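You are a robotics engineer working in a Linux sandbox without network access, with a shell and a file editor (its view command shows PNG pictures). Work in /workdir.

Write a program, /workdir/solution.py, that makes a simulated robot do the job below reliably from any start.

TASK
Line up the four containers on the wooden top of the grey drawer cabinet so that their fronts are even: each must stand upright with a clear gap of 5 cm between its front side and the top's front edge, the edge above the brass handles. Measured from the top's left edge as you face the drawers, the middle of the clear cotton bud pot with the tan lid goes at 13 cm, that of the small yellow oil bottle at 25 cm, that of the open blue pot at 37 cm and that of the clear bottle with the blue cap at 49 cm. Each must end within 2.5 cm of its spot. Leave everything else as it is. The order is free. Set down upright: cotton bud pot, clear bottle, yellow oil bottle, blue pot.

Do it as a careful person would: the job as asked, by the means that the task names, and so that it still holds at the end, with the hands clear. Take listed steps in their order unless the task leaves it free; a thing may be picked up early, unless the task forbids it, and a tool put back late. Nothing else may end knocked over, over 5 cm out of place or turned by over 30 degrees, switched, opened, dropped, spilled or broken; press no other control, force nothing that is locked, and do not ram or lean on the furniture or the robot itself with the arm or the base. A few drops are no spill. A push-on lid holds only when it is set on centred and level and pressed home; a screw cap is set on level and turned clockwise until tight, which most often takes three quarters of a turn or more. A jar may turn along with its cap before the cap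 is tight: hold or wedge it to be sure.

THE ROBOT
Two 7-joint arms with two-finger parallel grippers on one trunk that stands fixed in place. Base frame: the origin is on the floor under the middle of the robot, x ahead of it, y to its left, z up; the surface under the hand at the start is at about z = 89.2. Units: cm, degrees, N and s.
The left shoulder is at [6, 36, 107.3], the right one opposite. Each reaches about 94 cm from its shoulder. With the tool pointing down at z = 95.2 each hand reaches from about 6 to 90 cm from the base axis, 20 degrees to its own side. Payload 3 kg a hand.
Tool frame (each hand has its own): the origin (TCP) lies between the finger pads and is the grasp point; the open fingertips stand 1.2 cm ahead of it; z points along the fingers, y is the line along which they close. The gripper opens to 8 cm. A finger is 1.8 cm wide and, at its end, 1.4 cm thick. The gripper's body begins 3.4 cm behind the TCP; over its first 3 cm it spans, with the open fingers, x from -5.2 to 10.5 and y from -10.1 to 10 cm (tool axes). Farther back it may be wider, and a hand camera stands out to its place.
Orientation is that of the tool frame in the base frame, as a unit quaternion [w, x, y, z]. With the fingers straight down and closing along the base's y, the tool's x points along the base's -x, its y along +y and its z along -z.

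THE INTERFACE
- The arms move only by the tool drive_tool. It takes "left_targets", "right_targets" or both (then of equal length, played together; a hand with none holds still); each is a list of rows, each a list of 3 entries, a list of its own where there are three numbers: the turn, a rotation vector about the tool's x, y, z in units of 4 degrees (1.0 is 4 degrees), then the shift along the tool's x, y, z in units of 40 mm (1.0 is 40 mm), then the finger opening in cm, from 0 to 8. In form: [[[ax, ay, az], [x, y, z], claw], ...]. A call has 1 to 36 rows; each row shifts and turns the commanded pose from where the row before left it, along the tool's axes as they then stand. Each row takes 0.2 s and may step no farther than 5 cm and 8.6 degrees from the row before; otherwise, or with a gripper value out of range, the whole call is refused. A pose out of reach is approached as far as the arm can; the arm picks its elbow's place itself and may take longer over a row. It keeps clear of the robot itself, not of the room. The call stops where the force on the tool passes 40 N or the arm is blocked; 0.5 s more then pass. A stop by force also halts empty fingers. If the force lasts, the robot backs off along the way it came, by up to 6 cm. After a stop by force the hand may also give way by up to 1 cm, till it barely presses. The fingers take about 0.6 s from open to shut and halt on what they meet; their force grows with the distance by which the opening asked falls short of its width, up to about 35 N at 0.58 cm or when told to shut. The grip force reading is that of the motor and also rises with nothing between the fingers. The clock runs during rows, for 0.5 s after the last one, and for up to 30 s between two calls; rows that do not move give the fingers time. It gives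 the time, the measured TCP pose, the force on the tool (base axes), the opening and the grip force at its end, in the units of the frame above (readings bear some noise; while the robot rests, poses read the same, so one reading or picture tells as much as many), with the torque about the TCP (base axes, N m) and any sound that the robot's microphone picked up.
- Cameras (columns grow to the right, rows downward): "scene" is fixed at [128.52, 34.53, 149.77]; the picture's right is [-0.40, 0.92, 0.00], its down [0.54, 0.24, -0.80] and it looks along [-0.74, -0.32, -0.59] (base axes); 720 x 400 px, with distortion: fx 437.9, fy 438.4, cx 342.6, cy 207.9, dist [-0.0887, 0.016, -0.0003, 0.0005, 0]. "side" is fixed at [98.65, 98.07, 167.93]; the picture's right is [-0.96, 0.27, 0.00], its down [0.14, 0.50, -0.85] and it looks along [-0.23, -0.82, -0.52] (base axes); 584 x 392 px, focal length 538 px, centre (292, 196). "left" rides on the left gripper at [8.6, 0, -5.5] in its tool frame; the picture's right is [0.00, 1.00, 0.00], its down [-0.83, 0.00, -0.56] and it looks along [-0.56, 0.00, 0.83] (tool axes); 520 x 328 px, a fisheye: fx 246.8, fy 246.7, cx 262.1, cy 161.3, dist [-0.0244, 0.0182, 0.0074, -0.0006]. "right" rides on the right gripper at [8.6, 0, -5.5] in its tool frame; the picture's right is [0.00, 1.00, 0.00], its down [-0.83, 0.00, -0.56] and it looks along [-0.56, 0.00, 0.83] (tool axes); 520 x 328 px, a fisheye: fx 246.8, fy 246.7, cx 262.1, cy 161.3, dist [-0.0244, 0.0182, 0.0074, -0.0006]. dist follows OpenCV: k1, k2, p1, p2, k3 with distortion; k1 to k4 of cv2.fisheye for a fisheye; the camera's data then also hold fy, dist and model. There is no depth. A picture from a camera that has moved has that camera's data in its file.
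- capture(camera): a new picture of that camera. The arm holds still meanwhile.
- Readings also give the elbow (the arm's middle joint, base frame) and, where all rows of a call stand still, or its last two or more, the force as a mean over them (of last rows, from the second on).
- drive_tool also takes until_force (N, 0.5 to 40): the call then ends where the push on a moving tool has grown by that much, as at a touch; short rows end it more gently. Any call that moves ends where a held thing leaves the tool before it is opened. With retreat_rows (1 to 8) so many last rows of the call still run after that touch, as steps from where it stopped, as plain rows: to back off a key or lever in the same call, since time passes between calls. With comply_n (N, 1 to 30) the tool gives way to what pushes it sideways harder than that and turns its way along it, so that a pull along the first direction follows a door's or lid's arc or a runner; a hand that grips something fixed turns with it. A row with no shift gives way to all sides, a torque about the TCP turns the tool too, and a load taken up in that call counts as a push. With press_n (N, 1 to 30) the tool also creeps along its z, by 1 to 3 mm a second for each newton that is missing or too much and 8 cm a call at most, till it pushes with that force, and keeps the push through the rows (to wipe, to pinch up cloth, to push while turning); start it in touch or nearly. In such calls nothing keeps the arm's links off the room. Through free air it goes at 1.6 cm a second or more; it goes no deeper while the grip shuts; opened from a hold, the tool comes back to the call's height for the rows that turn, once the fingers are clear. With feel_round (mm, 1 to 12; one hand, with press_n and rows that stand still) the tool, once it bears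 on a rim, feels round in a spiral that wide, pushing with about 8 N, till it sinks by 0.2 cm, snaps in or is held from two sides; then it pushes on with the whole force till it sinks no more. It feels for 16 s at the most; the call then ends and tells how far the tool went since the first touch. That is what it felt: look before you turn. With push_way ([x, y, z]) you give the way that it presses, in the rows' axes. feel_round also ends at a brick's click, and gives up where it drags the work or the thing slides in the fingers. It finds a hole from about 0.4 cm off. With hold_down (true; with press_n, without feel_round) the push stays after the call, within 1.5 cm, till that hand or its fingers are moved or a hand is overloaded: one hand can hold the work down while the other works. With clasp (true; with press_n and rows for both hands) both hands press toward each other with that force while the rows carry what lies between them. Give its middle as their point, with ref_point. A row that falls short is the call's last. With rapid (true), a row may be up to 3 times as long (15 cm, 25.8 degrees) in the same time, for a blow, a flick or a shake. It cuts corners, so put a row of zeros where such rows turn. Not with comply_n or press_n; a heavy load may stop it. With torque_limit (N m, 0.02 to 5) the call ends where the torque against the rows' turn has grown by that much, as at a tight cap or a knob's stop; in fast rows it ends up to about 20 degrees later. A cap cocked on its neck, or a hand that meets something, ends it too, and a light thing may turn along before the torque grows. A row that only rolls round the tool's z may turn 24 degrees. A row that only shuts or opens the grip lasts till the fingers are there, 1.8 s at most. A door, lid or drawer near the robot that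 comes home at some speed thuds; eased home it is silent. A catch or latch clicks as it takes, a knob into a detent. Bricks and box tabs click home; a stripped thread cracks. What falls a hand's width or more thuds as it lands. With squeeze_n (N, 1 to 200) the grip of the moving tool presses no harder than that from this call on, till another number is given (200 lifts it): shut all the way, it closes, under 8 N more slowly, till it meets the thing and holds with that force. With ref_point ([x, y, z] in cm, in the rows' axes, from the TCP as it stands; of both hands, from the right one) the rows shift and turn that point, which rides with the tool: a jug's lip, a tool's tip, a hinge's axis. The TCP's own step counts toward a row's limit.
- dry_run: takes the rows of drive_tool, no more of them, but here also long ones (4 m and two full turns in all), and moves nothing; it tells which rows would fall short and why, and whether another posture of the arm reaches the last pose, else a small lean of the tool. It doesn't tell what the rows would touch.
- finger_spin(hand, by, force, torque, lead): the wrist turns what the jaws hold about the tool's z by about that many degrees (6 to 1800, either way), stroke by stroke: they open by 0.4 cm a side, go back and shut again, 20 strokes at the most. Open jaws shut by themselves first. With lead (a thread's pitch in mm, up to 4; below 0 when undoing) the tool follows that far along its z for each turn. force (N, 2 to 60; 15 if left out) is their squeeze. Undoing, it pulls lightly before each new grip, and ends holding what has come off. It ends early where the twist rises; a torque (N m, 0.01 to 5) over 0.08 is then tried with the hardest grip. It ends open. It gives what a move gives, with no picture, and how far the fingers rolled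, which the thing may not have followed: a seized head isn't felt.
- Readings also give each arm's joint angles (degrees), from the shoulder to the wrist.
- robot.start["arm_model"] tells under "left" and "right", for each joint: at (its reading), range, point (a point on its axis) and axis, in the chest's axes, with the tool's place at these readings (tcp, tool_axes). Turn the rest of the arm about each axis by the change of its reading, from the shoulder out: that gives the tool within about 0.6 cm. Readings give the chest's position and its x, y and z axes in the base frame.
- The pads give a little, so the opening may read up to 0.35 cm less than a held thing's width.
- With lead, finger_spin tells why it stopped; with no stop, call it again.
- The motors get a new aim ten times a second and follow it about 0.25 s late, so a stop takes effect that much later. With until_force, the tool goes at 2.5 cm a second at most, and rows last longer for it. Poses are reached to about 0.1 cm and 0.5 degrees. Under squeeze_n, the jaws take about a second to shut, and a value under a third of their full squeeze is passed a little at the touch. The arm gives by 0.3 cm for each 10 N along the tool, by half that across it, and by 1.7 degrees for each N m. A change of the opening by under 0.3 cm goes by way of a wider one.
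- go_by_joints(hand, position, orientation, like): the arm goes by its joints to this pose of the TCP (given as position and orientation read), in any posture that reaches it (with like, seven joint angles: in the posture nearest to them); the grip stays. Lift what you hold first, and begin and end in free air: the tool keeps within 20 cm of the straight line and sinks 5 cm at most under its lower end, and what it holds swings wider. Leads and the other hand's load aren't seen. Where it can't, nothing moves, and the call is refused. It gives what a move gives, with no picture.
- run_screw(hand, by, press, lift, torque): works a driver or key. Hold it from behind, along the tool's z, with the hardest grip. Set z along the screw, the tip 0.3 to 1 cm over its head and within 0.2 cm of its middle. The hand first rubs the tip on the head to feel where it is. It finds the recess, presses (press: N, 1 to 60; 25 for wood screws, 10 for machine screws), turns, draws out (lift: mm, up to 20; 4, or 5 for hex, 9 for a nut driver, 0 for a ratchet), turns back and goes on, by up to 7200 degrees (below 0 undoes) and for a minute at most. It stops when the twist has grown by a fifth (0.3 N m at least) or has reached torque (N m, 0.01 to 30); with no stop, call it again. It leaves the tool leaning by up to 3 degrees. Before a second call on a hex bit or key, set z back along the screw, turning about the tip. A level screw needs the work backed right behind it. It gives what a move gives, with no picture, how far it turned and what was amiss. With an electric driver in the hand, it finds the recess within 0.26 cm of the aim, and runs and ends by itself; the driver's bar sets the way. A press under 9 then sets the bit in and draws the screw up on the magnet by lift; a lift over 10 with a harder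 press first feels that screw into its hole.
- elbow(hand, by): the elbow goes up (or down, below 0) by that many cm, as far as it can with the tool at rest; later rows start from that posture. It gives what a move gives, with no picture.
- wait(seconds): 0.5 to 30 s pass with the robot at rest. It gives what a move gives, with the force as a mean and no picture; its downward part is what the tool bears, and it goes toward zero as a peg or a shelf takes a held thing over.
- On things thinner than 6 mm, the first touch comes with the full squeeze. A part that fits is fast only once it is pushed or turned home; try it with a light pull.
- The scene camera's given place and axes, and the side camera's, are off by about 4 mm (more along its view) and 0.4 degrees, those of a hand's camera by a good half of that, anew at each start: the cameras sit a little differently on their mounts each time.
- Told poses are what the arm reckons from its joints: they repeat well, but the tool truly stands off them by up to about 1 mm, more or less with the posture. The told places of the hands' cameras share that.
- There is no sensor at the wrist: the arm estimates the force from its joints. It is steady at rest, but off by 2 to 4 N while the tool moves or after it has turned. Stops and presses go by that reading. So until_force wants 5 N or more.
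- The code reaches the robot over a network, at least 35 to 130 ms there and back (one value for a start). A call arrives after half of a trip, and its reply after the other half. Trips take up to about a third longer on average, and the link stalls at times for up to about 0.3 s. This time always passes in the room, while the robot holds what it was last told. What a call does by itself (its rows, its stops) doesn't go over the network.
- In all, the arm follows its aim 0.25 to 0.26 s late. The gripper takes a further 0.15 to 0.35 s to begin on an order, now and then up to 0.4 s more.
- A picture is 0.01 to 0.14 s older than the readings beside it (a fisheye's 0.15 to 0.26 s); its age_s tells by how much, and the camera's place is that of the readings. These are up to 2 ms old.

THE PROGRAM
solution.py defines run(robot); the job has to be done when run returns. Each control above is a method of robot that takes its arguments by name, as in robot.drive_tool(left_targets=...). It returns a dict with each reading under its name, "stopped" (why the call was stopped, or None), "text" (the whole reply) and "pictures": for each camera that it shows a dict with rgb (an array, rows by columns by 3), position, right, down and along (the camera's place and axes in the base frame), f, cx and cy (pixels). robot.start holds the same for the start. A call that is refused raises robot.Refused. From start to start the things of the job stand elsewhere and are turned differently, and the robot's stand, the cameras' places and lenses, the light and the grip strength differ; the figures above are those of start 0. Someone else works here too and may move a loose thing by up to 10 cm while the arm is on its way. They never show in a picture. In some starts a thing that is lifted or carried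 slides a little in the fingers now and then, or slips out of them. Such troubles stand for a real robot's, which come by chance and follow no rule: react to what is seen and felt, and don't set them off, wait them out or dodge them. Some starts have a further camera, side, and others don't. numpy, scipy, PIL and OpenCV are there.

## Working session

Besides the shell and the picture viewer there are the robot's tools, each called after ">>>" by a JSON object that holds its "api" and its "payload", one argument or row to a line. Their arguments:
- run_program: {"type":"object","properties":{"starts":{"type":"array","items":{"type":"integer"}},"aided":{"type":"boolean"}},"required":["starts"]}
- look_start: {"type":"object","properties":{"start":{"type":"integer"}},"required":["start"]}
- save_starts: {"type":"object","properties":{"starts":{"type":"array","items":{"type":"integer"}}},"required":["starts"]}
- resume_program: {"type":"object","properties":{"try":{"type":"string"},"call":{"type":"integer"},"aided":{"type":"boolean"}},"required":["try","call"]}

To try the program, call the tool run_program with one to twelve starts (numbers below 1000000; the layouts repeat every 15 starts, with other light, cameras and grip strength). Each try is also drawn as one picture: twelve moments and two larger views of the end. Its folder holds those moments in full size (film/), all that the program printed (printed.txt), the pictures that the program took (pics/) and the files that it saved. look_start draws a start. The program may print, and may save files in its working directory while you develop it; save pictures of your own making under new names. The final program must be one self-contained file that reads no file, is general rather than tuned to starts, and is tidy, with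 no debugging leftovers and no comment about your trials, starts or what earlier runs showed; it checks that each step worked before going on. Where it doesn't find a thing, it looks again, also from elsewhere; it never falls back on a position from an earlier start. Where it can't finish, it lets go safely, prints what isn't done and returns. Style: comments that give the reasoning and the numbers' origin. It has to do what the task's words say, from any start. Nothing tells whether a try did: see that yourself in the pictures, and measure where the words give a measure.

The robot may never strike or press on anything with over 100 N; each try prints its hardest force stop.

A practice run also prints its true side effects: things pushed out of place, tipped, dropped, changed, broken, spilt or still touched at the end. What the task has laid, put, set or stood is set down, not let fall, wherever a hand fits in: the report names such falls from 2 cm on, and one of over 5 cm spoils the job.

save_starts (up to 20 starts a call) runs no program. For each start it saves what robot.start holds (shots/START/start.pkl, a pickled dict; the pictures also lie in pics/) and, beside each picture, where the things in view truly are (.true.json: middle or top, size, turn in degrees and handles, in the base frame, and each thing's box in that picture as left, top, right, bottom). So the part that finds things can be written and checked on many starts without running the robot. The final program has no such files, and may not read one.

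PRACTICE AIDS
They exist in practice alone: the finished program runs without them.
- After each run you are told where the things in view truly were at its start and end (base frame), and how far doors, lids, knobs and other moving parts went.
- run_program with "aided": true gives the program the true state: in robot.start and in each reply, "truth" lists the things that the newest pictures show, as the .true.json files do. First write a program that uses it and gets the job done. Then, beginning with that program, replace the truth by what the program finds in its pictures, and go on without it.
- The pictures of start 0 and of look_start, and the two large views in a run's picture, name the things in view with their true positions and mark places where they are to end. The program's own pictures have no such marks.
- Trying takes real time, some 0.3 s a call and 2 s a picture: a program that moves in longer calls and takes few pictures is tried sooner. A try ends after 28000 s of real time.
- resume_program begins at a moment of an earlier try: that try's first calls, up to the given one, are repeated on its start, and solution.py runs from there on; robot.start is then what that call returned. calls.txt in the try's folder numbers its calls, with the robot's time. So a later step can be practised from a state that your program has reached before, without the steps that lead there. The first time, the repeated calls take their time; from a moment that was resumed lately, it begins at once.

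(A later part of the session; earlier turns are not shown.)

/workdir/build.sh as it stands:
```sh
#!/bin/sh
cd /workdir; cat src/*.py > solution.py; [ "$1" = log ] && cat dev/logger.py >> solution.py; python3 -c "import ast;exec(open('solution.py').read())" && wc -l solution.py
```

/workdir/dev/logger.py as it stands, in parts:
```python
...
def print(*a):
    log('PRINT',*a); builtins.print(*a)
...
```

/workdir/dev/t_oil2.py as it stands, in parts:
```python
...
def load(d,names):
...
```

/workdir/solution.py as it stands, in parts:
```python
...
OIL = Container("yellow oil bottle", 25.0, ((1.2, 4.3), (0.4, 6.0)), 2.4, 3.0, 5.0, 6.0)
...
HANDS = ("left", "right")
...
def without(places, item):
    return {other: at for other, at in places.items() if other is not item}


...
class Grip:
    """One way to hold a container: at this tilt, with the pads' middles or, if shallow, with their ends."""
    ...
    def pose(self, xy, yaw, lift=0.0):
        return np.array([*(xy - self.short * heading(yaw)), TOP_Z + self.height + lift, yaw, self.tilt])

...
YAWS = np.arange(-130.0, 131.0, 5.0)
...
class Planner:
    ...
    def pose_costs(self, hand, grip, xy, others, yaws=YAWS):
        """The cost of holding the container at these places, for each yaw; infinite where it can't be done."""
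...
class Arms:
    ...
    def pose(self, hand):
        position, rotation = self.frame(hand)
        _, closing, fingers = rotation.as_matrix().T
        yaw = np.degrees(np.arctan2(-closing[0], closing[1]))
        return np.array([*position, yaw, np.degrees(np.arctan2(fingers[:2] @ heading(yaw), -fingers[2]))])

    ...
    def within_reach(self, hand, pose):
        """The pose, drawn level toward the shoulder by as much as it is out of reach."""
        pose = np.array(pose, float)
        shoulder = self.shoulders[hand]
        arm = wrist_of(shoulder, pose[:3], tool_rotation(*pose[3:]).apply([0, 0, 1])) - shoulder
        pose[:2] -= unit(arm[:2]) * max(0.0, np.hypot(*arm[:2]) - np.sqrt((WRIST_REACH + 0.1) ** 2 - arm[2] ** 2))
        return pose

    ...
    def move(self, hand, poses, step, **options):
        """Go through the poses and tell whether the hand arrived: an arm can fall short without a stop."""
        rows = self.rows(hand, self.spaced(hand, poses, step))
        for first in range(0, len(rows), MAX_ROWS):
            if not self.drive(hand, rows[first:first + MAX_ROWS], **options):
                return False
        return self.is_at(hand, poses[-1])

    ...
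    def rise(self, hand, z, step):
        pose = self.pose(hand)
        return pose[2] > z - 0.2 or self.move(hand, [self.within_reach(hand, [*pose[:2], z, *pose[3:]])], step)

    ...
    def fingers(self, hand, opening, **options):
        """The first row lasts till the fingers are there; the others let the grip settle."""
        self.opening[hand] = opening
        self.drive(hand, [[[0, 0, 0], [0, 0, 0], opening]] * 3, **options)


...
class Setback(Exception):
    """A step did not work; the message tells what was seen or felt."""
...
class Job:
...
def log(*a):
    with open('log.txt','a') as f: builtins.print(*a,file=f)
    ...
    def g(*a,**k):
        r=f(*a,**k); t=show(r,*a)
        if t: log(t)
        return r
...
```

```bash
cd /workdir && for s in 9 12; do echo "=== $s"; grep -E "MOVE|KNOCK|PRINT|stopped|leant|truth yellow" runs/019_start$s/log.txt | cut -c1-200 | head -60; done; for s in 4 5; do echo "=== $s"; grep -E "MOVE cotton|truth cotton|fit cotton" runs/019_start$s/log.txt | cut -c1-200; done
```

```text
=== 9
MOVE yellow oil bottle left t10 s0.1 y-15>-15 c0.6 [72.76  7.99]>[66.09 12.09]
        truth yellow oil bottle [73.0, 8.4, 92.2] -> [73.0, 8.3, 92.2] tilt 0 yaw -140.0
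        truth yellow oil bottle [73.0, 8.3, 92.2] -> [73.0, 8.3, 93.2] tilt 0 yaw -140.0
        truth yellow oil bottle [73.0, 8.3, 93.2] -> [66.1, 12.2, 93.2] tilt 0 yaw -141.0
        truth yellow oil bottle [66.1, 12.2, 93.2] -> [66.1, 12.2, 92.2] tilt 0 yaw -140.0
KNOCK [66.1 12.1] -81
        truth yellow oil bottle [66.1, 12.2, 92.2] -> [66.5, 8.6, 92.2] tilt 0 yaw -148.0
PRINT The yellow oil bottle: knocked. Looking again.
MOVE yellow oil bottle left t0 s0.0 y-25>-25 c0.2 [66.42  8.23]>[66.09 12.09]
        truth yellow oil bottle [66.5, 8.6, 92.2] -> [66.6, 8.6, 93.2] tilt 0 yaw -148.0
        truth yellow oil bottle [66.6, 8.6, 93.2] -> [66.3, 12.0, 93.2] tilt 0 yaw -149.0
        truth yellow oil bottle [66.3, 12.0, 93.2] -> [66.4, 12.0, 92.2] tilt 0 yaw -149.0
MOVE blue pot right t0 s0.0 y-25>30 c3.7 [ 72.73 -12.38]>[59.25  1.95]
MOVE cotton bud pot left t28 s0.3 y-20>-20 c1.4 [84.47  6.91]>[76.35 18.8 ]
PRINT The cotton bud pot: it is not where it was. Looking again.
MOVE cotton bud pot left t42 s0.5 y-25>-15 c3.4 [90.01  6.64]>[76.35 18.8 ]
  t162.6 left 4 {'until_force': 7.0} [75.88, 18.92, 98.19] w 7.28 11.3 F [-0.3, 0.6, 0.5] q [18, 26, -1, 114, 26, -2, -24] stopped in row 4 (left hand): the force on the tool changed by as much as was
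MOVE clear bottle right t0 s0.0 y25>25 c0.5 [ 60.63 -15.64]>[50.72 -6.48]
PRINT All four containers stand on their spots.
=== 12
MOVE yellow oil bottle left t28 s0.3 y-30>-25 c1.3 [75.98  5.2 ]>[73.23 12.61]
        truth yellow oil bottle [76.0, 5.1, 92.2] -> [76.0, 5.0, 92.2] tilt 0 yaw -93.0
        truth yellow oil bottle [76.0, 5.0, 92.2] -> [76.0, 5.0, 93.2] tilt 1 yaw -93.0
        truth yellow oil bottle [76.0, 5.0, 93.2] -> [76.0, 5.0, 93.2] tilt 0 yaw -93.0
        truth yellow oil bottle [76.0, 5.0, 93.2] -> [73.5, 12.4, 93.2] tilt 0 yaw -88.0
        truth yellow oil bottle [73.5, 12.4, 93.2] -> [73.6, 12.5, 92.2] tilt 0 yaw -88.0
        truth yellow oil bottle [73.6, 12.5, 92.2] -> [73.5, 12.5, 92.2] tilt 0 yaw -88.0
KNOCK [73.2 12.6] 143
        truth yellow oil bottle [73.5, 12.5, 92.2] -> [70.7, 14.5, 92.2] tilt 3 yaw -86.0
        truth yellow oil bottle [70.7, 14.5, 92.2] -> [70.8, 14.5, 92.2] tilt 0 yaw -86.0
PRINT The yellow oil bottle: knocked. Looking again.
MOVE yellow oil bottle left t0 s0.0 y-20>-20 c3.9 [70.89 14.44]>[73.23 12.61]
        truth yellow oil bottle [70.8, 14.5, 92.2] -> [70.8, 14.4, 92.2] tilt 0 yaw -86.0
        truth yellow oil bottle [70.8, 14.4, 92.2] -> [70.8, 14.4, 93.3] tilt 0 yaw -86.0
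        truth yellow oil bottle [70.8, 14.4, 93.3] -> [70.8, 14.4, 93.2] tilt 0 yaw -86.0
        truth yellow oil bottle [70.8, 14.4, 93.2] -> [73.2, 12.6, 93.1] tilt 0 yaw -86.0
        truth yellow oil bottle [73.2, 12.6, 93.1] -> [73.2, 12.6, 92.2] tilt 0 yaw -86.0
        truth yellow oil bottle [73.2, 12.6, 92.2] -> [73.3, 12.6, 92.2] tilt 0 yaw -86.0
MOVE cotton bud pot left t28 s0.3 y-15>-15 c1.1 [88.43 15.13]>[83.46 19.37]
MOVE blue pot right t0 s0.0 y-20>35 c4.0 [76.97 -7.48]>[66.45  2.44]
MOVE clear bottle right t0 s0.0 y25>25 c0.3 [ 64.27 -11.92]>[57.97 -6.05]
PRINT All four containers stand on their spots.
=== 4
MOVE cotton bud pot left t20 s0.2 y-15>-15 c1.1 [86.43 15.59]>[76.69 19.3 ]
    fit cotton bud pot [86.43 15.59  0.  ] -> [86.57 15.45 -0.05] f0.55 p1.00
    fit cotton bud pot [86.43 15.59  0.  ] -> [86.53 15.45  0.03] f0.55 p0.98
        truth cotton bud pot [86.6, 15.4, 93.9] -> [86.6, 15.3, 93.9] tilt 0 yaw -26.0
        truth cotton bud pot [86.6, 15.3, 93.9] -> [86.6, 15.3, 94.8] tilt 0 yaw -26.0
    fit cotton bud pot [86.52 15.39  0.5 ] -> [86.55 15.41  0.82] f0.64 p0.72
        truth cotton bud pot [86.6, 15.3, 94.8] -> [82.4, 17.2, 94.0] tilt 0 yaw -27.0
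    fit cotton bud pot [81.51 17.45  0.5 ] -> [82.25 17.29 -0.02] f0.67 p0.86
        truth cotton bud pot [82.4, 17.2, 94.0] -> [82.4, 17.2, 93.9] tilt 0 yaw -27.0
MOVE cotton bud pot left t10 s0.1 y-15>-15 c0.4 [82.2  17.35]>[76.69 19.3 ]
    fit cotton bud pot [82.2  17.35  0.  ] -> [82.34 17.21 -0.01] f0.61 p0.90
    fit cotton bud pot [82.2  17.35  0.  ] -> [82.24 17.21  0.08] f0.55 p0.99
        truth cotton bud pot [82.4, 17.2, 93.9] -> [82.4, 17.2, 94.0] tilt 0 yaw -27.0
        truth cotton bud pot [82.4, 17.2, 94.0] -> [82.4, 17.2, 95.0] tilt 0 yaw -27.0
    fit cotton bud pot [82.32 17.22  0.5 ] -> [82.32 17.22  0.98] f0.71 p0.82
        truth cotton bud pot [82.4, 17.2, 95.0] -> [76.7, 19.2, 95.0] tilt 0 yaw -27.0
        truth cotton bud pot [76.7, 19.2, 95.0] -> [76.7, 19.2, 94.0] tilt 0 yaw -27.0
        truth cotton bud pot [76.7, 19.2, 94.0] -> [76.7, 19.2, 93.9] tilt 0 yaw -27.0
=== 5
        truth cotton bud pot [77.4, 10.0, 93.9] -> [76.3, 0.4, 93.9] tilt 0 yaw -63.0
MOVE cotton bud pot left t10 s0.1 y-20>-20 c1.1 [76.08  0.28]>[72.94 22.49]
    fit cotton bud pot [76.08  0.28  0.  ] -> [76.34  0.23 -0.03] f0.64 p0.85
    fit cotton bud pot [76.08  0.28  0.  ] -> [76.39  0.32 -0.11] f0.60 p0.92
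        truth cotton bud pot [76.3, 0.4, 93.9] -> [76.3, 0.3, 93.9] tilt 0 yaw -64.0
        truth cotton bud pot [76.3, 0.3, 93.9] -> [76.4, 0.4, 95.0] tilt 1 yaw -64.0
    fit cotton bud pot [76.4   0.36  0.5 ] -> [76.26  0.39  0.98] f0.80 p0.81
        truth cotton bud pot [76.4, 0.4, 95.0] -> [75.3, 7.6, 94.0] tilt 0 yaw -65.0
        truth cotton bud pot [75.3, 7.6, 94.0] -> [75.2, 7.6, 94.0] tilt 0 yaw -65.0
        truth cotton bud pot [75.2, 7.6, 94.0] -> [75.2, 7.6, 93.9] tilt 0 yaw -65.0
    fit cotton bud pot [75.01  7.62  0.5 ] -> [75.16  7.6  -0.02] f0.73 p0.97
        truth cotton bud pot [75.2, 7.6, 93.9] -> [75.2, 7.7, 94.0] tilt 0 yaw -65.0
        truth cotton bud pot [75.2, 7.7, 94.0] -> [75.2, 7.6, 93.9] tilt 0 yaw -65.0
MOVE cotton bud pot left t0 s0.0 y-15>-15 c0.6 [75.07  7.39]>[72.94 22.49]
    fit cotton bud pot [75.07  7.39  0.  ] -> [75.21  7.48  0.11] f0.52 p0.23
    fit cotton bud pot [75.07  7.39  0.  ] -> [75.16  7.56  0.03] f0.49 p0.51
        truth cotton bud pot [75.2, 7.6, 93.9] -> [75.2, 7.6, 94.0] tilt 0 yaw -65.0
        truth cotton bud pot [75.2, 7.6, 94.0] -> [75.2, 7.6, 94.9] tilt 1 yaw -65.0
    fit cotton bud pot [75.13  7.57  0.5 ] -> [75.18  7.52  0.86] f0.76 p0.74
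        truth cotton bud pot [75.2, 7.6, 94.9] -> [74.1, 15.0, 94.9] tilt 1 yaw -65.0
    fit cotton bud pot [74.06 15.01  0.5 ] -> [74.08 15.02  0.92] f0.72 p0.82
        truth cotton bud pot [74.1, 15.0, 94.9] -> [73.0, 22.4, 94.8] tilt 1 yaw -66.0
        truth cotton bud pot [73.0, 22.4, 94.8] -> [73.0, 22.5, 94.0] tilt 0 yaw -66.0
        truth cotton bud pot [73.0, 22.5, 94.0] -> [73.0, 22.4, 93.9] tilt 0 yaw -66.0
```

```bash
cd /workdir && cat runs/018_start154/printed.txt; cat runs/018_start154/calls.txt | tail -60; ls runs/018_start154
```

```text
The yellow oil bottle: the carry was stopped. Looking again.
The yellow oil bottle: it is not where it stood. Looking again.
The yellow oil bottle: it is not where it stood. Looking again.
The yellow oil bottle: it is not where it stood. Looking again.
The yellow oil bottle: it is not where it stood. Looking again.
The yellow oil bottle: it is not where it stood. Looking again.
The yellow oil bottle: it is not where it stood. Looking again.
The yellow oil bottle: it is not where it stood. Looking again.
The cotton bud pot: it is not where it stood. Looking again.
The blue pot: the yellow oil bottle has moved. Looking again.
Not done: the yellow oil bottle was last seen 3.3 cm from its spot.
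130 195.3 s drive_tool
131 195.4 s capture
132 195.6 s capture
133 197.3 s drive_tool
134 200.3 s drive_tool
135 200.4 s capture
136 200.6 s capture
137 204.1 s drive_tool
138 204.2 s capture
139 204.3 s capture
140 204.5 s dry_run
141 208.9 s drive_tool
142 209.0 s capture
143 209.1 s capture
144 212.1 s drive_tool
145 213.9 s drive_tool
146 215.5 s drive_tool
147 215.6 s capture
148 215.8 s capture
149 218.5 s drive_tool
150 220.2 s drive_tool
151 221.8 s drive_tool
152 223.4 s drive_tool
153 225.0 s drive_tool
154 227.6 s drive_tool
155 227.7 s capture
156 227.8 s capture
157 232.1 s drive_tool
158 232.2 s capture
159 232.3 s capture
160 236.6 s drive_tool
161 236.7 s capture
162 236.8 s capture
163 240.5 s drive_tool
164 240.6 s capture
165 240.7 s capture
166 240.9 s dry_run
167 245.7 s drive_tool
168 245.8 s capture
169 245.9 s capture
170 249.3 s drive_tool
171 251.3 s drive_tool
172 252.9 s drive_tool
173 253.0 s capture
174 253.1 s capture
175 256.1 s drive_tool
176 256.2 s capture
177 256.4 s capture
178 258.7 s drive_tool
179 258.8 s capture
180 258.9 s capture
181 262.3 s drive_tool
182 263.9 s drive_tool
183 265.3 s drive_tool
184 267.2 s drive_tool
185 268.8 s drive_tool
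186 271.7 s drive_tool
187 273.1 s go_by_joints
188 273.2 s capture
189 273.3 s capture
calls.txt
film
film.png
pics
printed.txt
solution.py
```

```bash
cd /workdir && head -70 runs/018_start154/calls.txt | paste - - - ; ls runs/018_start154/pics | head -80 | paste - - - - - -; cat dev/t_fall.py; python3 - <<'E'
import pickle
s=pickle.load(open('/workdir/shots/4/start.pkl','rb'))
print(s.keys()); print(s['pictures'].keys())
E
```

```text
1 2.4 s drive_tool	2 4.6 s drive_tool	3 4.7 s capture
4 5.0 s capture	5 5.4 s capture	6 5.5 s capture
7 18.3 s drive_tool	8 18.4 s capture	9 18.5 s capture
10 18.7 s dry_run	11 20.0 s drive_tool	12 20.1 s capture
13 20.2 s capture	14 23.1 s drive_tool	15 26.5 s drive_tool
16 28.1 s drive_tool	17 28.3 s capture	18 28.4 s capture
19 31.1 s drive_tool	20 32.7 s drive_tool	21 34.3 s drive_tool
22 35.9 s drive_tool	23 36.9 s drive_tool	24 39.5 s drive_tool
25 39.6 s capture	26 39.7 s capture	27 44.0 s drive_tool
28 44.1 s capture	29 44.3 s capture	30 44.5 s dry_run
31 49.0 s drive_tool	32 49.1 s capture	33 49.2 s capture
34 52.8 s drive_tool	35 56.2 s drive_tool	36 57.8 s drive_tool
37 57.9 s capture	38 58.0 s capture	39 60.0 s drive_tool
40 60.1 s capture	41 60.2 s capture	42 63.4 s drive_tool
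43 65.2 s drive_tool	44 66.8 s drive_tool	45 68.6 s drive_tool
46 71.0 s drive_tool	47 71.1 s capture	48 71.3 s capture
49 75.2 s drive_tool	50 75.3 s capture	51 75.4 s capture
52 75.6 s dry_run	53 80.2 s drive_tool	54 80.3 s capture
55 80.4 s capture	56 82.3 s drive_tool	57 84.7 s drive_tool
58 84.8 s capture	59 84.9 s capture	60 88.8 s drive_tool
61 89.0 s capture	62 89.1 s capture	63 89.3 s dry_run
64 95.1 s drive_tool	65 95.2 s capture	66 95.3 s capture
67 97.5 s drive_tool	68 100.0 s drive_tool	69 100.2 s capture
70 100.3 s capture		
000_left.json	000_left.png	000_right.json	000_right.png	000_scene.json	000_scene.png
000_side.json	000_side.png	003_left.json	003_left.png	004_right.json	004_right.png
006_left.json	006_left.png	007_right.json	007_right.png	010_left.json	010_left.png
011_right.json	011_right.png	014_left.json	014_left.png	015_right.json	015_right.png
020_left.json	020_left.png	021_right.json	021_right.png	030_left.json	030_left.png
031_right.json	031_right.png	033_right.json	033_right.png	034_left.json	034_left.png
038_right.json	038_right.png	039_left.json	039_left.png	045_right.json	045_right.png
046_left.json	046_left.png	048_right.json	048_right.png	049_left.json	049_left.png
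057_left.json	057_left.png	058_right.json	058_right.png	061_right.json	061_right.png
062_left.json	062_left.png	065_right.json	065_right.png	067_left.json	067_left.png
070_left.json	070_left.png	071_right.json	071_right.png	074_right.json	074_right.png
075_left.json	075_left.png	079_right.json	079_right.png	080_left.json	080_left.png
083_left.json	083_left.png	085_right.json	085_right.png	087_right.json	087_right.png
088_left.json	088_left.png				
from plantest import *
seed=int(sys.argv[1]); rng=np.random.default_rng(seed); tot=bad=0
print([(g.tilt,round(g.short,2),round(g.height,2)) for g in (*grips_for(FALLEN),RAISING,RAISED,*grips_for(OIL))])
for s in range(seed%2,15,2):
    top,pl=layout(s); ok,out=solve(top,pl); m,places=[x for x in out if x[0].item is OIL][0]
    for n in range(int(sys.argv[2])):
        way=rng.uniform(-180,180); k=rng.integers(31); P=Planner(top,SH); p={**without(places,OIL),FALLEN:m.path[k]+3.5*heading(way)}; o=[]; t0=time.time(); txt='%d k%d way%d L%.0f '%(s,k,way,distance(p[FALLEN],SH['left'][:2]))
        for _ in range(6):
            mv=P.next_move(p,[c for c in p if c is FALLEN or distance(p[c],top.spot(c))>.5],way)
            if not mv: break
            o.append((mv,0)); p.pop(mv.item); p[mv.last_grip.item]=mv.path[-1]
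            if mv.item is FALLEN: way+=mv.yaws[-1]-mv.yaws[0]; txt+=str(top.from_base(mv.path[-1]).round())
            if OIL in p: break
        tot+=1; bad+=OIL not in p; print('ok  ' if OIL in p else 'FAIL',txt,show(o),'%.0fs'%(time.time()-t0),flush=True)
print(tot,bad)
dict_keys(['stopped', 'text', 't', 'left_position', 'left_orientation', 'left_wrist_force', 'left_torque', 'left_width', 'left_gripper_force', 'left_joint angles', 'left_elbow', 'right_position', 'right_orientation', 'right_wrist_force', 'right_torque', 'right_width', 'right_gripper_force', 'right_joint angles', 'right_elbow', 'chest position', 'chest axes', 'pictures', 'arm_model'])
dict_keys(['scene', 'right', 'left', 'side'])
```

```bash
cd /workdir && cat > dev/resume.py <<'E'

_run2=run
def run(robot):
    st=robot.start
    builtins.print('start keys',[k for k in st if not k.startswith(('left','right'))],list(st.get('pictures',{})))
    st['pictures']={h:robot.capture(camera=h)['pictures'][h] for h in HANDS}
    if 'arm_model' not in st: st['arm_model']=_ARM
    _run2(robot)
E
python3 - <<'E' >> dev/resume.py
import pickle,numpy as np
s=pickle.load(open('/workdir/shots/4/start.pkl','rb'))
print('_ARM=',{h:{'point':np.array(s['arm_model'][h]['point']).tolist()} for h in('left','right')})
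E
./build.sh log && cat dev/resume.py >> solution.py; tail -3 solution.py | cut -c1-200
```

```text
1282 solution.py
    if 'arm_model' not in st: st['arm_model']=_ARM
    _run2(robot)
_ARM= {'left': {'point': [[6.0, 36.0, 0.0], [6.0, 36.0, 0.0], [2.65, 36.08, 31.42], [10.82, 35.33, 32.3], [49.58, 31.85, 27.02], [49.58, 31.85, 27.02], [58.37, 31.06, 16.34]]}, 'right': {'point': [[6.
```

>>> {"api": "resume_program", "payload": {
  "try": "018_start154",
  "call": 46,
  "aided": true
}}

```text
start 154: the program ran to its end; ended at 232 s after 106 calls; force stops 0; side effects: none; picture: runs/020_start154/film.png
truly, at the start (base frame, cm): cotton bud pot middle [86.6, 15.3, 93.9], turned -26.0 degrees; spares cabinet top middle [78.3, -7.6, 88.1], turned -45.0 degrees; cleaning alcohol bottle middle [57.1, -0.8, 96.0], turned -173.0 degrees; yellow oil bottle middle [73.8, 6.0, 92.2], turned -138.0 degrees; blue tool pot middle [70.4, -11.1, 93.5], turned 140.0 degrees; top right parts cabinet drawer middle [83.7, -31.3, 112.5], slid to 0.0 (shut 0.0, open 12.5); cap middle [57.1, -0.8, 102.1], turned -173.0 degrees; middle right parts cabinet drawer middle [83.7, -31.3, 102.7], slid to 0.0 (shut 0.0, open 12.5); top middle parts cabinet drawer middle [92.8, -22.1, 112.5], slid to 0.0 (shut 0.0, open 12.5); middle middle parts cabinet drawer middle [92.8, -22.1, 102.7], slid to 0.0 (shut 0.0, open 12.5); bottom right parts cabinet drawer middle [83.7, -31.3, 93.0], slid to 0.0 (shut 0.0, open 12.5); top left parts cabinet drawer middle [102.0, -13.0, 112.5], slid to 0.0 (shut 0.0, open 12.5); bottom middle parts cabinet drawer middle [92.8, -22.1, 93.0], slid to 0.0 (shut 0.0, open 12.5); middle left parts cabinet drawer middle [102.0, -13.0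, 102.7], slid to 0.0 (shut 0.0, open 12.5)
truly, at the end (base frame, cm): cotton bud pot middle [76.5, 19.2, 93.9], turned -27.0 degrees; spares cabinet top middle [78.3, -7.6, 88.1], turned -45.0 degrees; cleaning alcohol bottle middle [50.7, -6.0, 96.0], turned -173.0 degrees; yellow oil bottle middle [66.8, 12.1, 92.2], turned -162.0 degrees; blue tool pot middle [59.5, 2.4, 93.5], turned 89.0 degrees; cap middle [50.7, -6.0, 102.1], turned -173.0 degrees; top right parts cabinet drawer middle [83.7, -31.3, 112.5], slid to 0.0 (shut 0.0, open 12.5)
truly, parts that move: top right parts cabinet drawer slides from 0 (shut) to 125 (open) mm: 0 at the start, 0 to 0 on the way, 0 at the end; middle right parts cabinet drawer slides from 0 (shut) to 125 (open) mm: 0 at the start, 0 to 0 on the way, 0 at the end; top middle parts cabinet drawer slides from 0 (shut) to 125 (open) mm: 0 at the start, 0 to 0 on the way, 0 at the end; middle middle parts cabinet drawer slides from 0 (shut) to 125 (open) mm: 0 at the start, 0 to 0 on the way, 0 at the end; bottom right parts cabinet drawer slides from 0 (shut) to 125 (open) mm: 0 at the start, 0 to 0 on the way, 0 at the end; top left parts cabinet drawer slides from 0 (shut) to 125 (open) mm: 0 at the start, 0 to 0 on the way, 0 at the end; bottom middle parts cabinet drawer slides from 0 (shut) to 125 (open) mm: 0 at the start, 0 to 0 on the way, 0 at the end; middle left parts cabinet drawer slides from 0 (shut) to 125 (open) mm: 0 at the start, 0 to 0 on the way, 0 at the end
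start keys ['stopped', 'text', 't', 'chest position', 'chest axes', 'truth', 'pictures', 'arm_model'] []
The cotton bud pot: it is not where it was. Looking again.
All four containers stand on their spots.
```

```bash
cd /workdir && cut -c1-230 runs/020_start154/log.txt | head -120
```

```text
  t72.3 left 2  [53.98, 33.06, 126.02] w 7.99 0.1 F [-3.1, 1.1, -2.0] q [12, -22, -12, 118, 11, 71, -52]  
  t73.3 right 2  [43.0, -33.98, 126.0] w 7.97 0.1 F [-2.1, -0.4, -0.7] q [14, -44, -12, 135, 3, 72, -36]  
    pic 0 left find_top
    pic 1 right find_top
TOP Top(corner=array([79.61931493, 34.57629754]), yaw=np.float64(-44.99234377373852), width=np.float64(61.44862296573571), free_depth=np.float64(41.21503906248648)) shifts [array([-0.09,  0.38,  0.07]), array([0.06, 0.29, 0.55])]
    pic 2 left survey
    pic 3 right survey
    locate cotton bud pot n2 q0.76 [86.34 15.42]
    locate yellow oil bottle n2 q0.53 [69.58 12.66]
    locate blue pot n2 q0.65 [ 70.31 -11.2 ]
    locate clear bottle n2 q0.61 [50.63 -5.9 ]
    oilfit n2 [69.34 11.4  -8.1 ] 1.09
    oilfit n2 [69.28 11.06  0.  ] 0.29
MOVE fallen oil bottle left t0 s0.0 y-8>30 c75.6 [69.34 11.4 ]>[63.36  4.17]
  t79.5 left 10  [69.29, 11.4, 107.58] w 5.0 0.1 F [-1.4, -0.8, 0.3] q [19, 23, 3, 86, -1, 71, 14]  
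    pic 4 right look
    pic 5 left reach_round
    oilfit n1 [69.68 11.34 -8.1 ] 0.98
    dry every row is in reach
  t85.9 left 8 {'until_force': 10.0} [69.38, 11.43, 94.02] w 5.0 0.0 F [0.8, -0.9, 1.7] q [19, 30, 3, 95, -1, 54, 14]  
    pic 6 right look
    pic 7 left reach_round
    oilfit n1 [69.74 11.36 -9.9 ] 1.00
  t88.9 left 10 {'until_force': 7.0} [69.73, 11.36, 90.93] w 5.0 0.1 F [-2.9, 0.5, -0.6] q [19, 34, 2, 95, -2, 52, 14]  
        truth yellow oil bottle [69.8, 11.3, 90.4] -> [69.8, 11.4, 90.4] tilt 90 yaw -98.0
  t92.3 left 3 {'squeeze_n': 6.0} [69.73, 11.37, 90.95] w 2.36 5.6 F [-2.8, 0.8, -0.4] q [19, 34, 2, 95, -2, 52, 14]  
        truth yellow oil bottle [69.8, 11.4, 90.4] -> [69.8, 11.3, 91.4] tilt 90 yaw -98.0
  t93.7 left 4  [69.78, 11.3, 91.95] w 2.36 6.3 F [-2.1, -0.7, -2.1] q [19, 33, 2, 94, -2, 53, 14]  
        truth yellow oil bottle [69.8, 11.3, 91.4] -> [69.4, 11.5, 107.1] tilt 90 yaw -98.0
  t96.1 left 9  [69.34, 11.46, 107.69] w 2.36 5.9 F [-1.3, 2.4, -1.3] q [18, 24, 3, 85, -1, 71, 14]  
        truth yellow oil bottle [69.4, 11.5, 107.1] -> [63.4, 4.2, 107.0] tilt 90 yaw -60.0
  t98.1 left 7  [63.4, 4.17, 107.56] w 2.36 6.0 F [0.6, -1.8, 0.6] q [28, 19, 1, 92, -1, 68, 60]  
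        truth yellow oil bottle [63.4, 4.2, 107.0] -> [63.3, 4.1, 91.2] tilt 90 yaw -60.0
  t100.5 left 9  [63.26, 4.14, 91.77] w 2.36 6.3 F [0.4, 0.6, -0.5] q [30, 28, -1, 102, 0, 50, 59]  
        truth yellow oil bottle [63.3, 4.1, 91.2] -> [63.3, 4.1, 90.4] tilt 90 yaw -60.0
  t101.9 left 4 {'until_force': 7.0} [63.27, 4.06, 90.97] w 2.36 5.6 F [0.1, -0.3, 1.9] q [29, 29, 0, 102, 1, 48, 58]  
  t103.5 left 3  [63.27, 4.06, 90.86] w 5.06 0.0 F [0.1, -0.3, -0.6] q [29, 29, 0, 102, 1, 48, 58]  
  t105.1 left 5  [63.23, 4.14, 94.07] w 5.06 0.2 F [-0.8, 0.4, -0.4] q [29, 26, 0, 102, 1, 52, 58]  
  t107.3 left 8  [63.2, 4.15, 107.59] w 5.06 0.1 F [-2.4, 0.6, -1.4] q [29, 19, 0, 93, 0, 69, 59]  
  t110.5 left 13  [54.04, 32.95, 126.14] w 7.99 0.1 F [-2.9, 1.7, -3.4] q [23, -24, -20, 118, 7, 70, -48]  
    pic 8 left survey
    pic 9 right survey
    locate cotton bud pot n2 q0.77 [86.24 15.51]
    locate yellow oil bottle n2 q0.53 [62.65  6.08]
    locate blue pot n2 q0.65 [ 70.36 -11.15]
    locate clear bottle n2 q0.63 [50.68 -5.95]
    oilfit n2 [63.33  4.12 27.9 ] 0.88
    oilfit n2 [62.77  3.5   0.  ] 0.19
MOVE fallen oil bottle left t-48 s-0.5 y27>-45 c8.2 [63.33  4.12]>[66.33 12.51]
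  t115.8 left 16  [63.9, 4.45, 109.0] w 5.0 0.0 F [-0.6, -1.2, 0.3] q [18, 48, -1, 48, 37, 117, 52]  
    pic 10 right look
    pic 11 left reach_round
    oilfit n1 [63.33  4.   30.6 ] 0.80
    dry every row is in reach
  t122.8 left 9 {'until_force': 10.0} [63.75, 4.37, 94.07] w 5.0 0.1 F [-0.5, 0.9, 2.6] q [21, 51, -4, 63, 36, 102, 41]  
    pic 12 right look
    pic 13 left reach_round
    oilfit n1 [63.33  4.12 30.6 ] 0.89
  t125.5 left 9 {'until_force': 7.0} [63.77, 4.33, 91.2] w 5.0 0.2 F [0.2, 1.2, -0.6] q [21, 53, -4, 64, 36, 100, 40]  
        truth yellow oil bottle [63.3, 4.1, 90.4] -> [63.3, 4.0, 90.4] tilt 90 yaw -61.0
  t129.8 left 3 {'squeeze_n': 6.0} [63.8, 4.33, 91.19] w 2.36 8.2 F [0.0, 1.2, -1.4] q [21, 53, -4, 63, 36, 100, 40]  
        truth yellow oil bottle [63.3, 4.0, 90.4] -> [63.3, 4.0, 91.3] tilt 90 yaw -61.0
  t131.2 left 4  [63.8, 4.29, 92.15] w 2.36 8.0 F [-1.1, 1.6, -1.9] q [20, 52, -4, 63, 36, 101, 40]  
        truth yellow oil bottle [63.3, 4.0, 91.3] -> [63.2, 4.1, 108.4] tilt 89 yaw -61.0
  t133.8 left 10  [63.68, 4.37, 109.2] w 2.34 7.9 F [-0.1, 0.0, -0.6] q [18, 48, -1, 48, 37, 118, 52]  
        truth yellow oil bottle [63.2, 4.1, 108.4] -> [66.7, 12.2, 108.6] tilt 3 yaw -162.0
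  t138.2 left 18  [66.01, 12.84, 109.11] w 2.34 8.6 F [-3.3, 1.6, -5.3] q [25, 4, -3, 123, 49, 20, -65]  
        truth yellow oil bottle [66.7, 12.2, 108.6] -> [66.8, 12.2, 92.8] tilt 3 yaw -162.0
  t140.6 left 9  [66.08, 12.85, 93.39] w 2.34 7.7 F [0.0, 1.2, -6.4] q [20, 20, 5, 119, 87, 13, -104]  
        truth yellow oil bottle [66.8, 12.2, 92.8] -> [66.8, 12.2, 92.2] tilt 2 yaw -162.0
  t142.2 left 4 {'until_force': 7.0} [66.1, 12.77, 92.76] w 2.34 8.0 F [-1.1, -0.9, 0.5] q [20, 21, 5, 119, 91, 12, -108] stopped in row 4 (left hand): the force on the tool changed by as much as was asked; the commanded pose now 
        truth yellow oil bottle [66.8, 12.2, 92.2] -> [66.8, 12.1, 92.2] tilt 0 yaw -162.0
  t143.8 left 3  [66.11, 12.77, 92.77] w 5.04 0.0 F [-0.5, -0.5, 0.0] q [20, 21, 5, 119, 90, 12, -107]  
  t145.6 left 6  [66.06, 12.78, 97.69] w 5.04 0.1 F [-3.2, 0.1, 1.9] q [21, 15, 3, 122, 77, 14, -93]  
  t147.6 left 7  [66.03, 12.75, 109.11] w 5.04 0.0 F [-2.7, 0.6, -0.3] q [23, 4, -1, 123, 50, 20, -66]  
  t150.4 left 10  [54.05, 33.03, 126.02] w 7.99 0.1 F [-4.5, -1.3, 1.4] q [5, -22, -6, 118, 14, 72, -54]  
    pic 14 left survey
    pic 15 right survey
    locate cotton bud pot n2 q0.76 [86.39 15.27]
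    locate yellow oil bottle n2 q0.71 [66.94 11.92]
    locate blue pot n2 q0.66 [ 70.31 -11.15]
    locate clear bottle n2 q0.60 [50.68 -5.95]
    oilfit n2 [ 67.1   11.18 -41.4 ] 0.34
    oilfit n2 [66.94 11.86  0.  ] 0.51
MOVE cotton bud pot left t20 s0.2 y-15>-15 c1.1 [86.39 15.27]>[76.58 19.23]
  t157.0 left 10  [80.2, 16.9, 107.88] w 7.99 0.1 F [-1.2, 0.4, 3.2] q [14, 29, 1, 83, 0, 48, 0]  
    pic 16 right look
    pic 17 left reach_round
    fit cotton bud pot [86.39 15.27  0.  ] -> [86.74 15.27 -0.11] f0.60 p0.99
    dry every row is in reach
        truth cotton bud pot [86.6, 15.3, 93.9] -> [84.5, 22.0, 94.0] tilt 0 yaw -27.0
  t163.1 left 8 {'until_force': 10.0} [86.23, 15.39, 101.27] w 7.99 0.1 F [-1.1, -0.2, -1.0] q [14, 46, 1, 64, -1, 50, 0]  
    pic 18 right look
    pic 19 left reach_round
    fit cotton bud pot [86.39 15.27  0.  ] -> [83.89 12.81 -0.11] f0.20 p0.00
PRINT The cotton bud pot: it is not where it was. Looking again.
  t165.1 left 5  [86.24, 15.37, 107.9] w 7.99 0.1 F [-0.2, -0.5, -1.7] q [14, 45, 1, 57, -1, 58, 0]  
  t168.1 left 12  [54.06, 33.07, 126.07] w 7.99 0.1 F [0.1, -0.2, -2.9] q [2, -22, -4, 118, 15, 72, -54]  
    pic 20 left survey
    pic 21 right survey
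    locate cotton bud pot n2 q0.72 [84.12 21.94]
    locate yellow oil bottle n2 q0.74 [66.85 11.78]
    locate blue pot n2 q0.66 [ 70.27 -11.36]
    locate clear bottle n2 q0.60 [50.61 -6.04]
    oilfit n3 [ 67.19  11.14 -80.1 ] 0.34
    oilfit n3 [66.85 11.84  0.  ] 0.50
MOVE cotton bud pot left t10 s0.1 y-10>-10 c4.5 [84.12 21.94]>[76.58 19.23]
  t172.4 left 10  [80.91, 22.43, 107.84] w 7.99 0.1 F [-1.1, 1.4, -3.0] q [9, 34, 2, 71, -1, 65, 1]  
    pic 22 right look
    pic 23 left reach_round
    fit cotton bud pot [84.12 21.94  0.  ] -> [84.52 22.03 -0.08] f0.66 p0.90
    dry every row is in reach
  t177.2 left 6 {'until_force': 10.0} [83.98, 22.02, 101.11] w 7.99 0.0 F [1.6, -0.5, 4.3] q [9, 44, 2, 64, -1, 62, 1]  
    pic 24 right look
    pic 25 left reach_round
    fit cotton bud pot [84.12 21.94  0.  ] -> [84.61 21.99 -0.13] f0.54 p0.94
  t180.4 left 11 {'until_force': 7.0} [84.49, 22.01, 97.66] w 7.99 0.1 F [-1.6, -1.2, -1.5] q [9, 47, 2, 64, -1, 59, 1]  
        truth cotton bud pot [84.5, 22.0, 94.0] -> [84.5, 22.0, 93.9] tilt 0 yaw -27.0
  t182.9 left 3 {'squeeze_n': 12.0} [84.48, 22.0, 97.68] w 7.36 10.7 F [-1.6, -1.1, -0.1] q [9, 47, 2, 64, -2, 59, 1]  
        truth cotton bud pot [84.5, 22.0, 93.9] -> [84.5, 22.0, 94.9] tilt 0 yaw -27.0
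```

View /workdir/runs/020_start154/film.png

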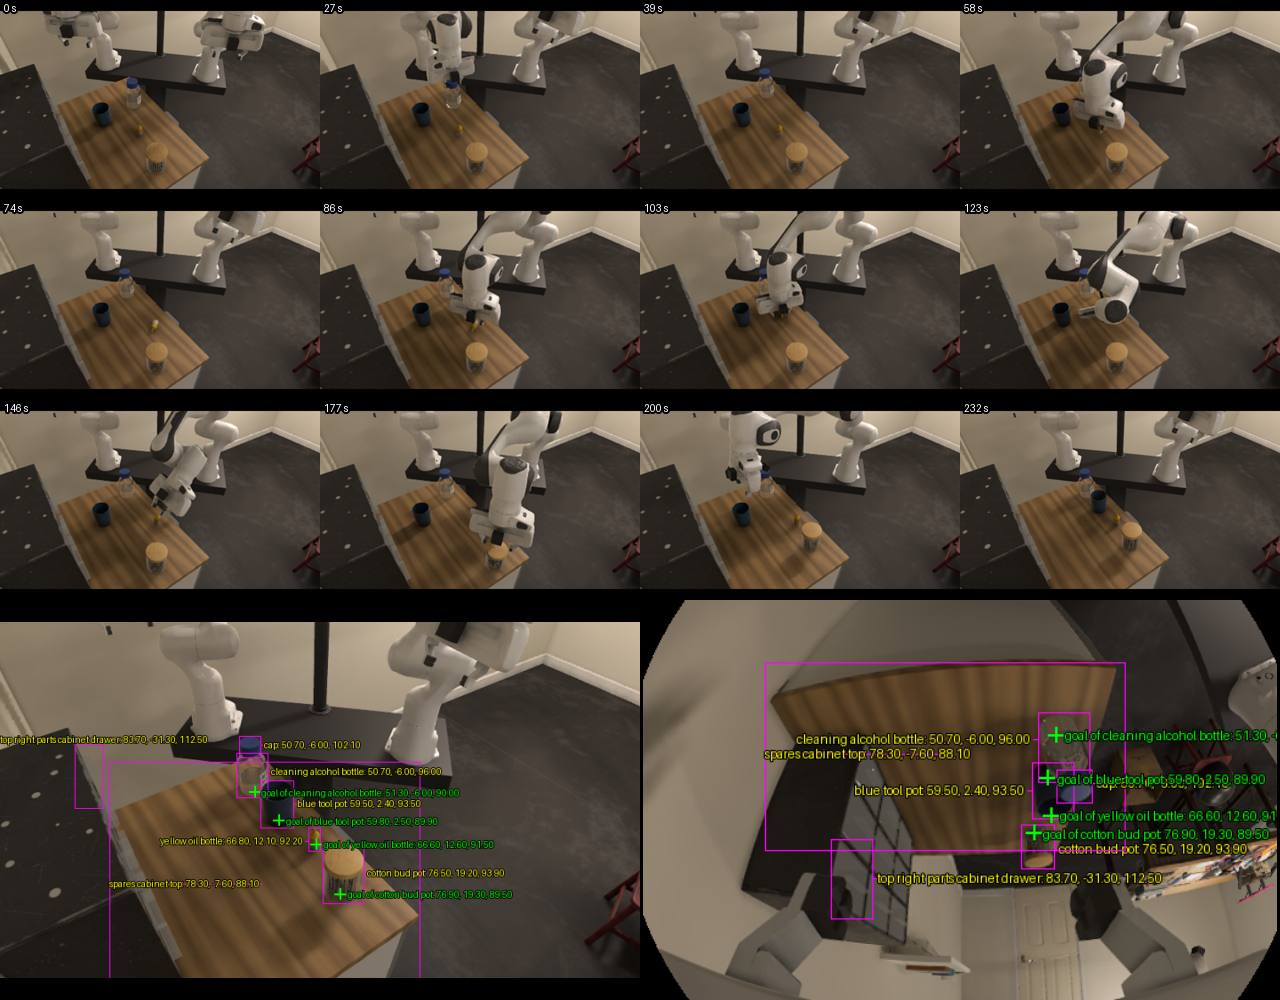

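```bash
cd /workdir && cat > dev/force_knock.py <<'E'

_rng=np.random.default_rng(); _knocked=[0]
_carry=Job.carry
def _c(job,move):
    if move.item is not OIL or _knocked[0]: return _carry(job,move)
    arms,hand=job.arms,move.hand
    for _ in range(200):
        k=_rng.integers(1,31); g=Grip(OIL,move.grip.tilt+_rng.choice([-35.,35.]),False); yaw=float(_rng.choice(YAWS))
        if g.excess<.5 and job.planner.pose_costs(hand,g,move.path[k],without(job.places,OIL),np.array([yaw]))[0]<4: break
    else: return _carry(job,move)
    _knocked[0]=1; log('KNOCK',move.path[k].round(1),yaw,g.tilt-move.grip.tilt)
    arms.rise(hand,g.travel_z,2.0); end=move.grip.pose(move.path[k],yaw,0.35); end[4]=g.tilt
    arms.move(hand,[arms.within_reach(hand,[*end[:2],g.travel_z,*end[3:]]),end],2.0); arms.fingers(hand,5.0)
    raise Setback('knocked')
Job.carry=_c
E
./build.sh log && cat dev/force_knock.py >> solution.py
```

```text
1282 solution.py
```

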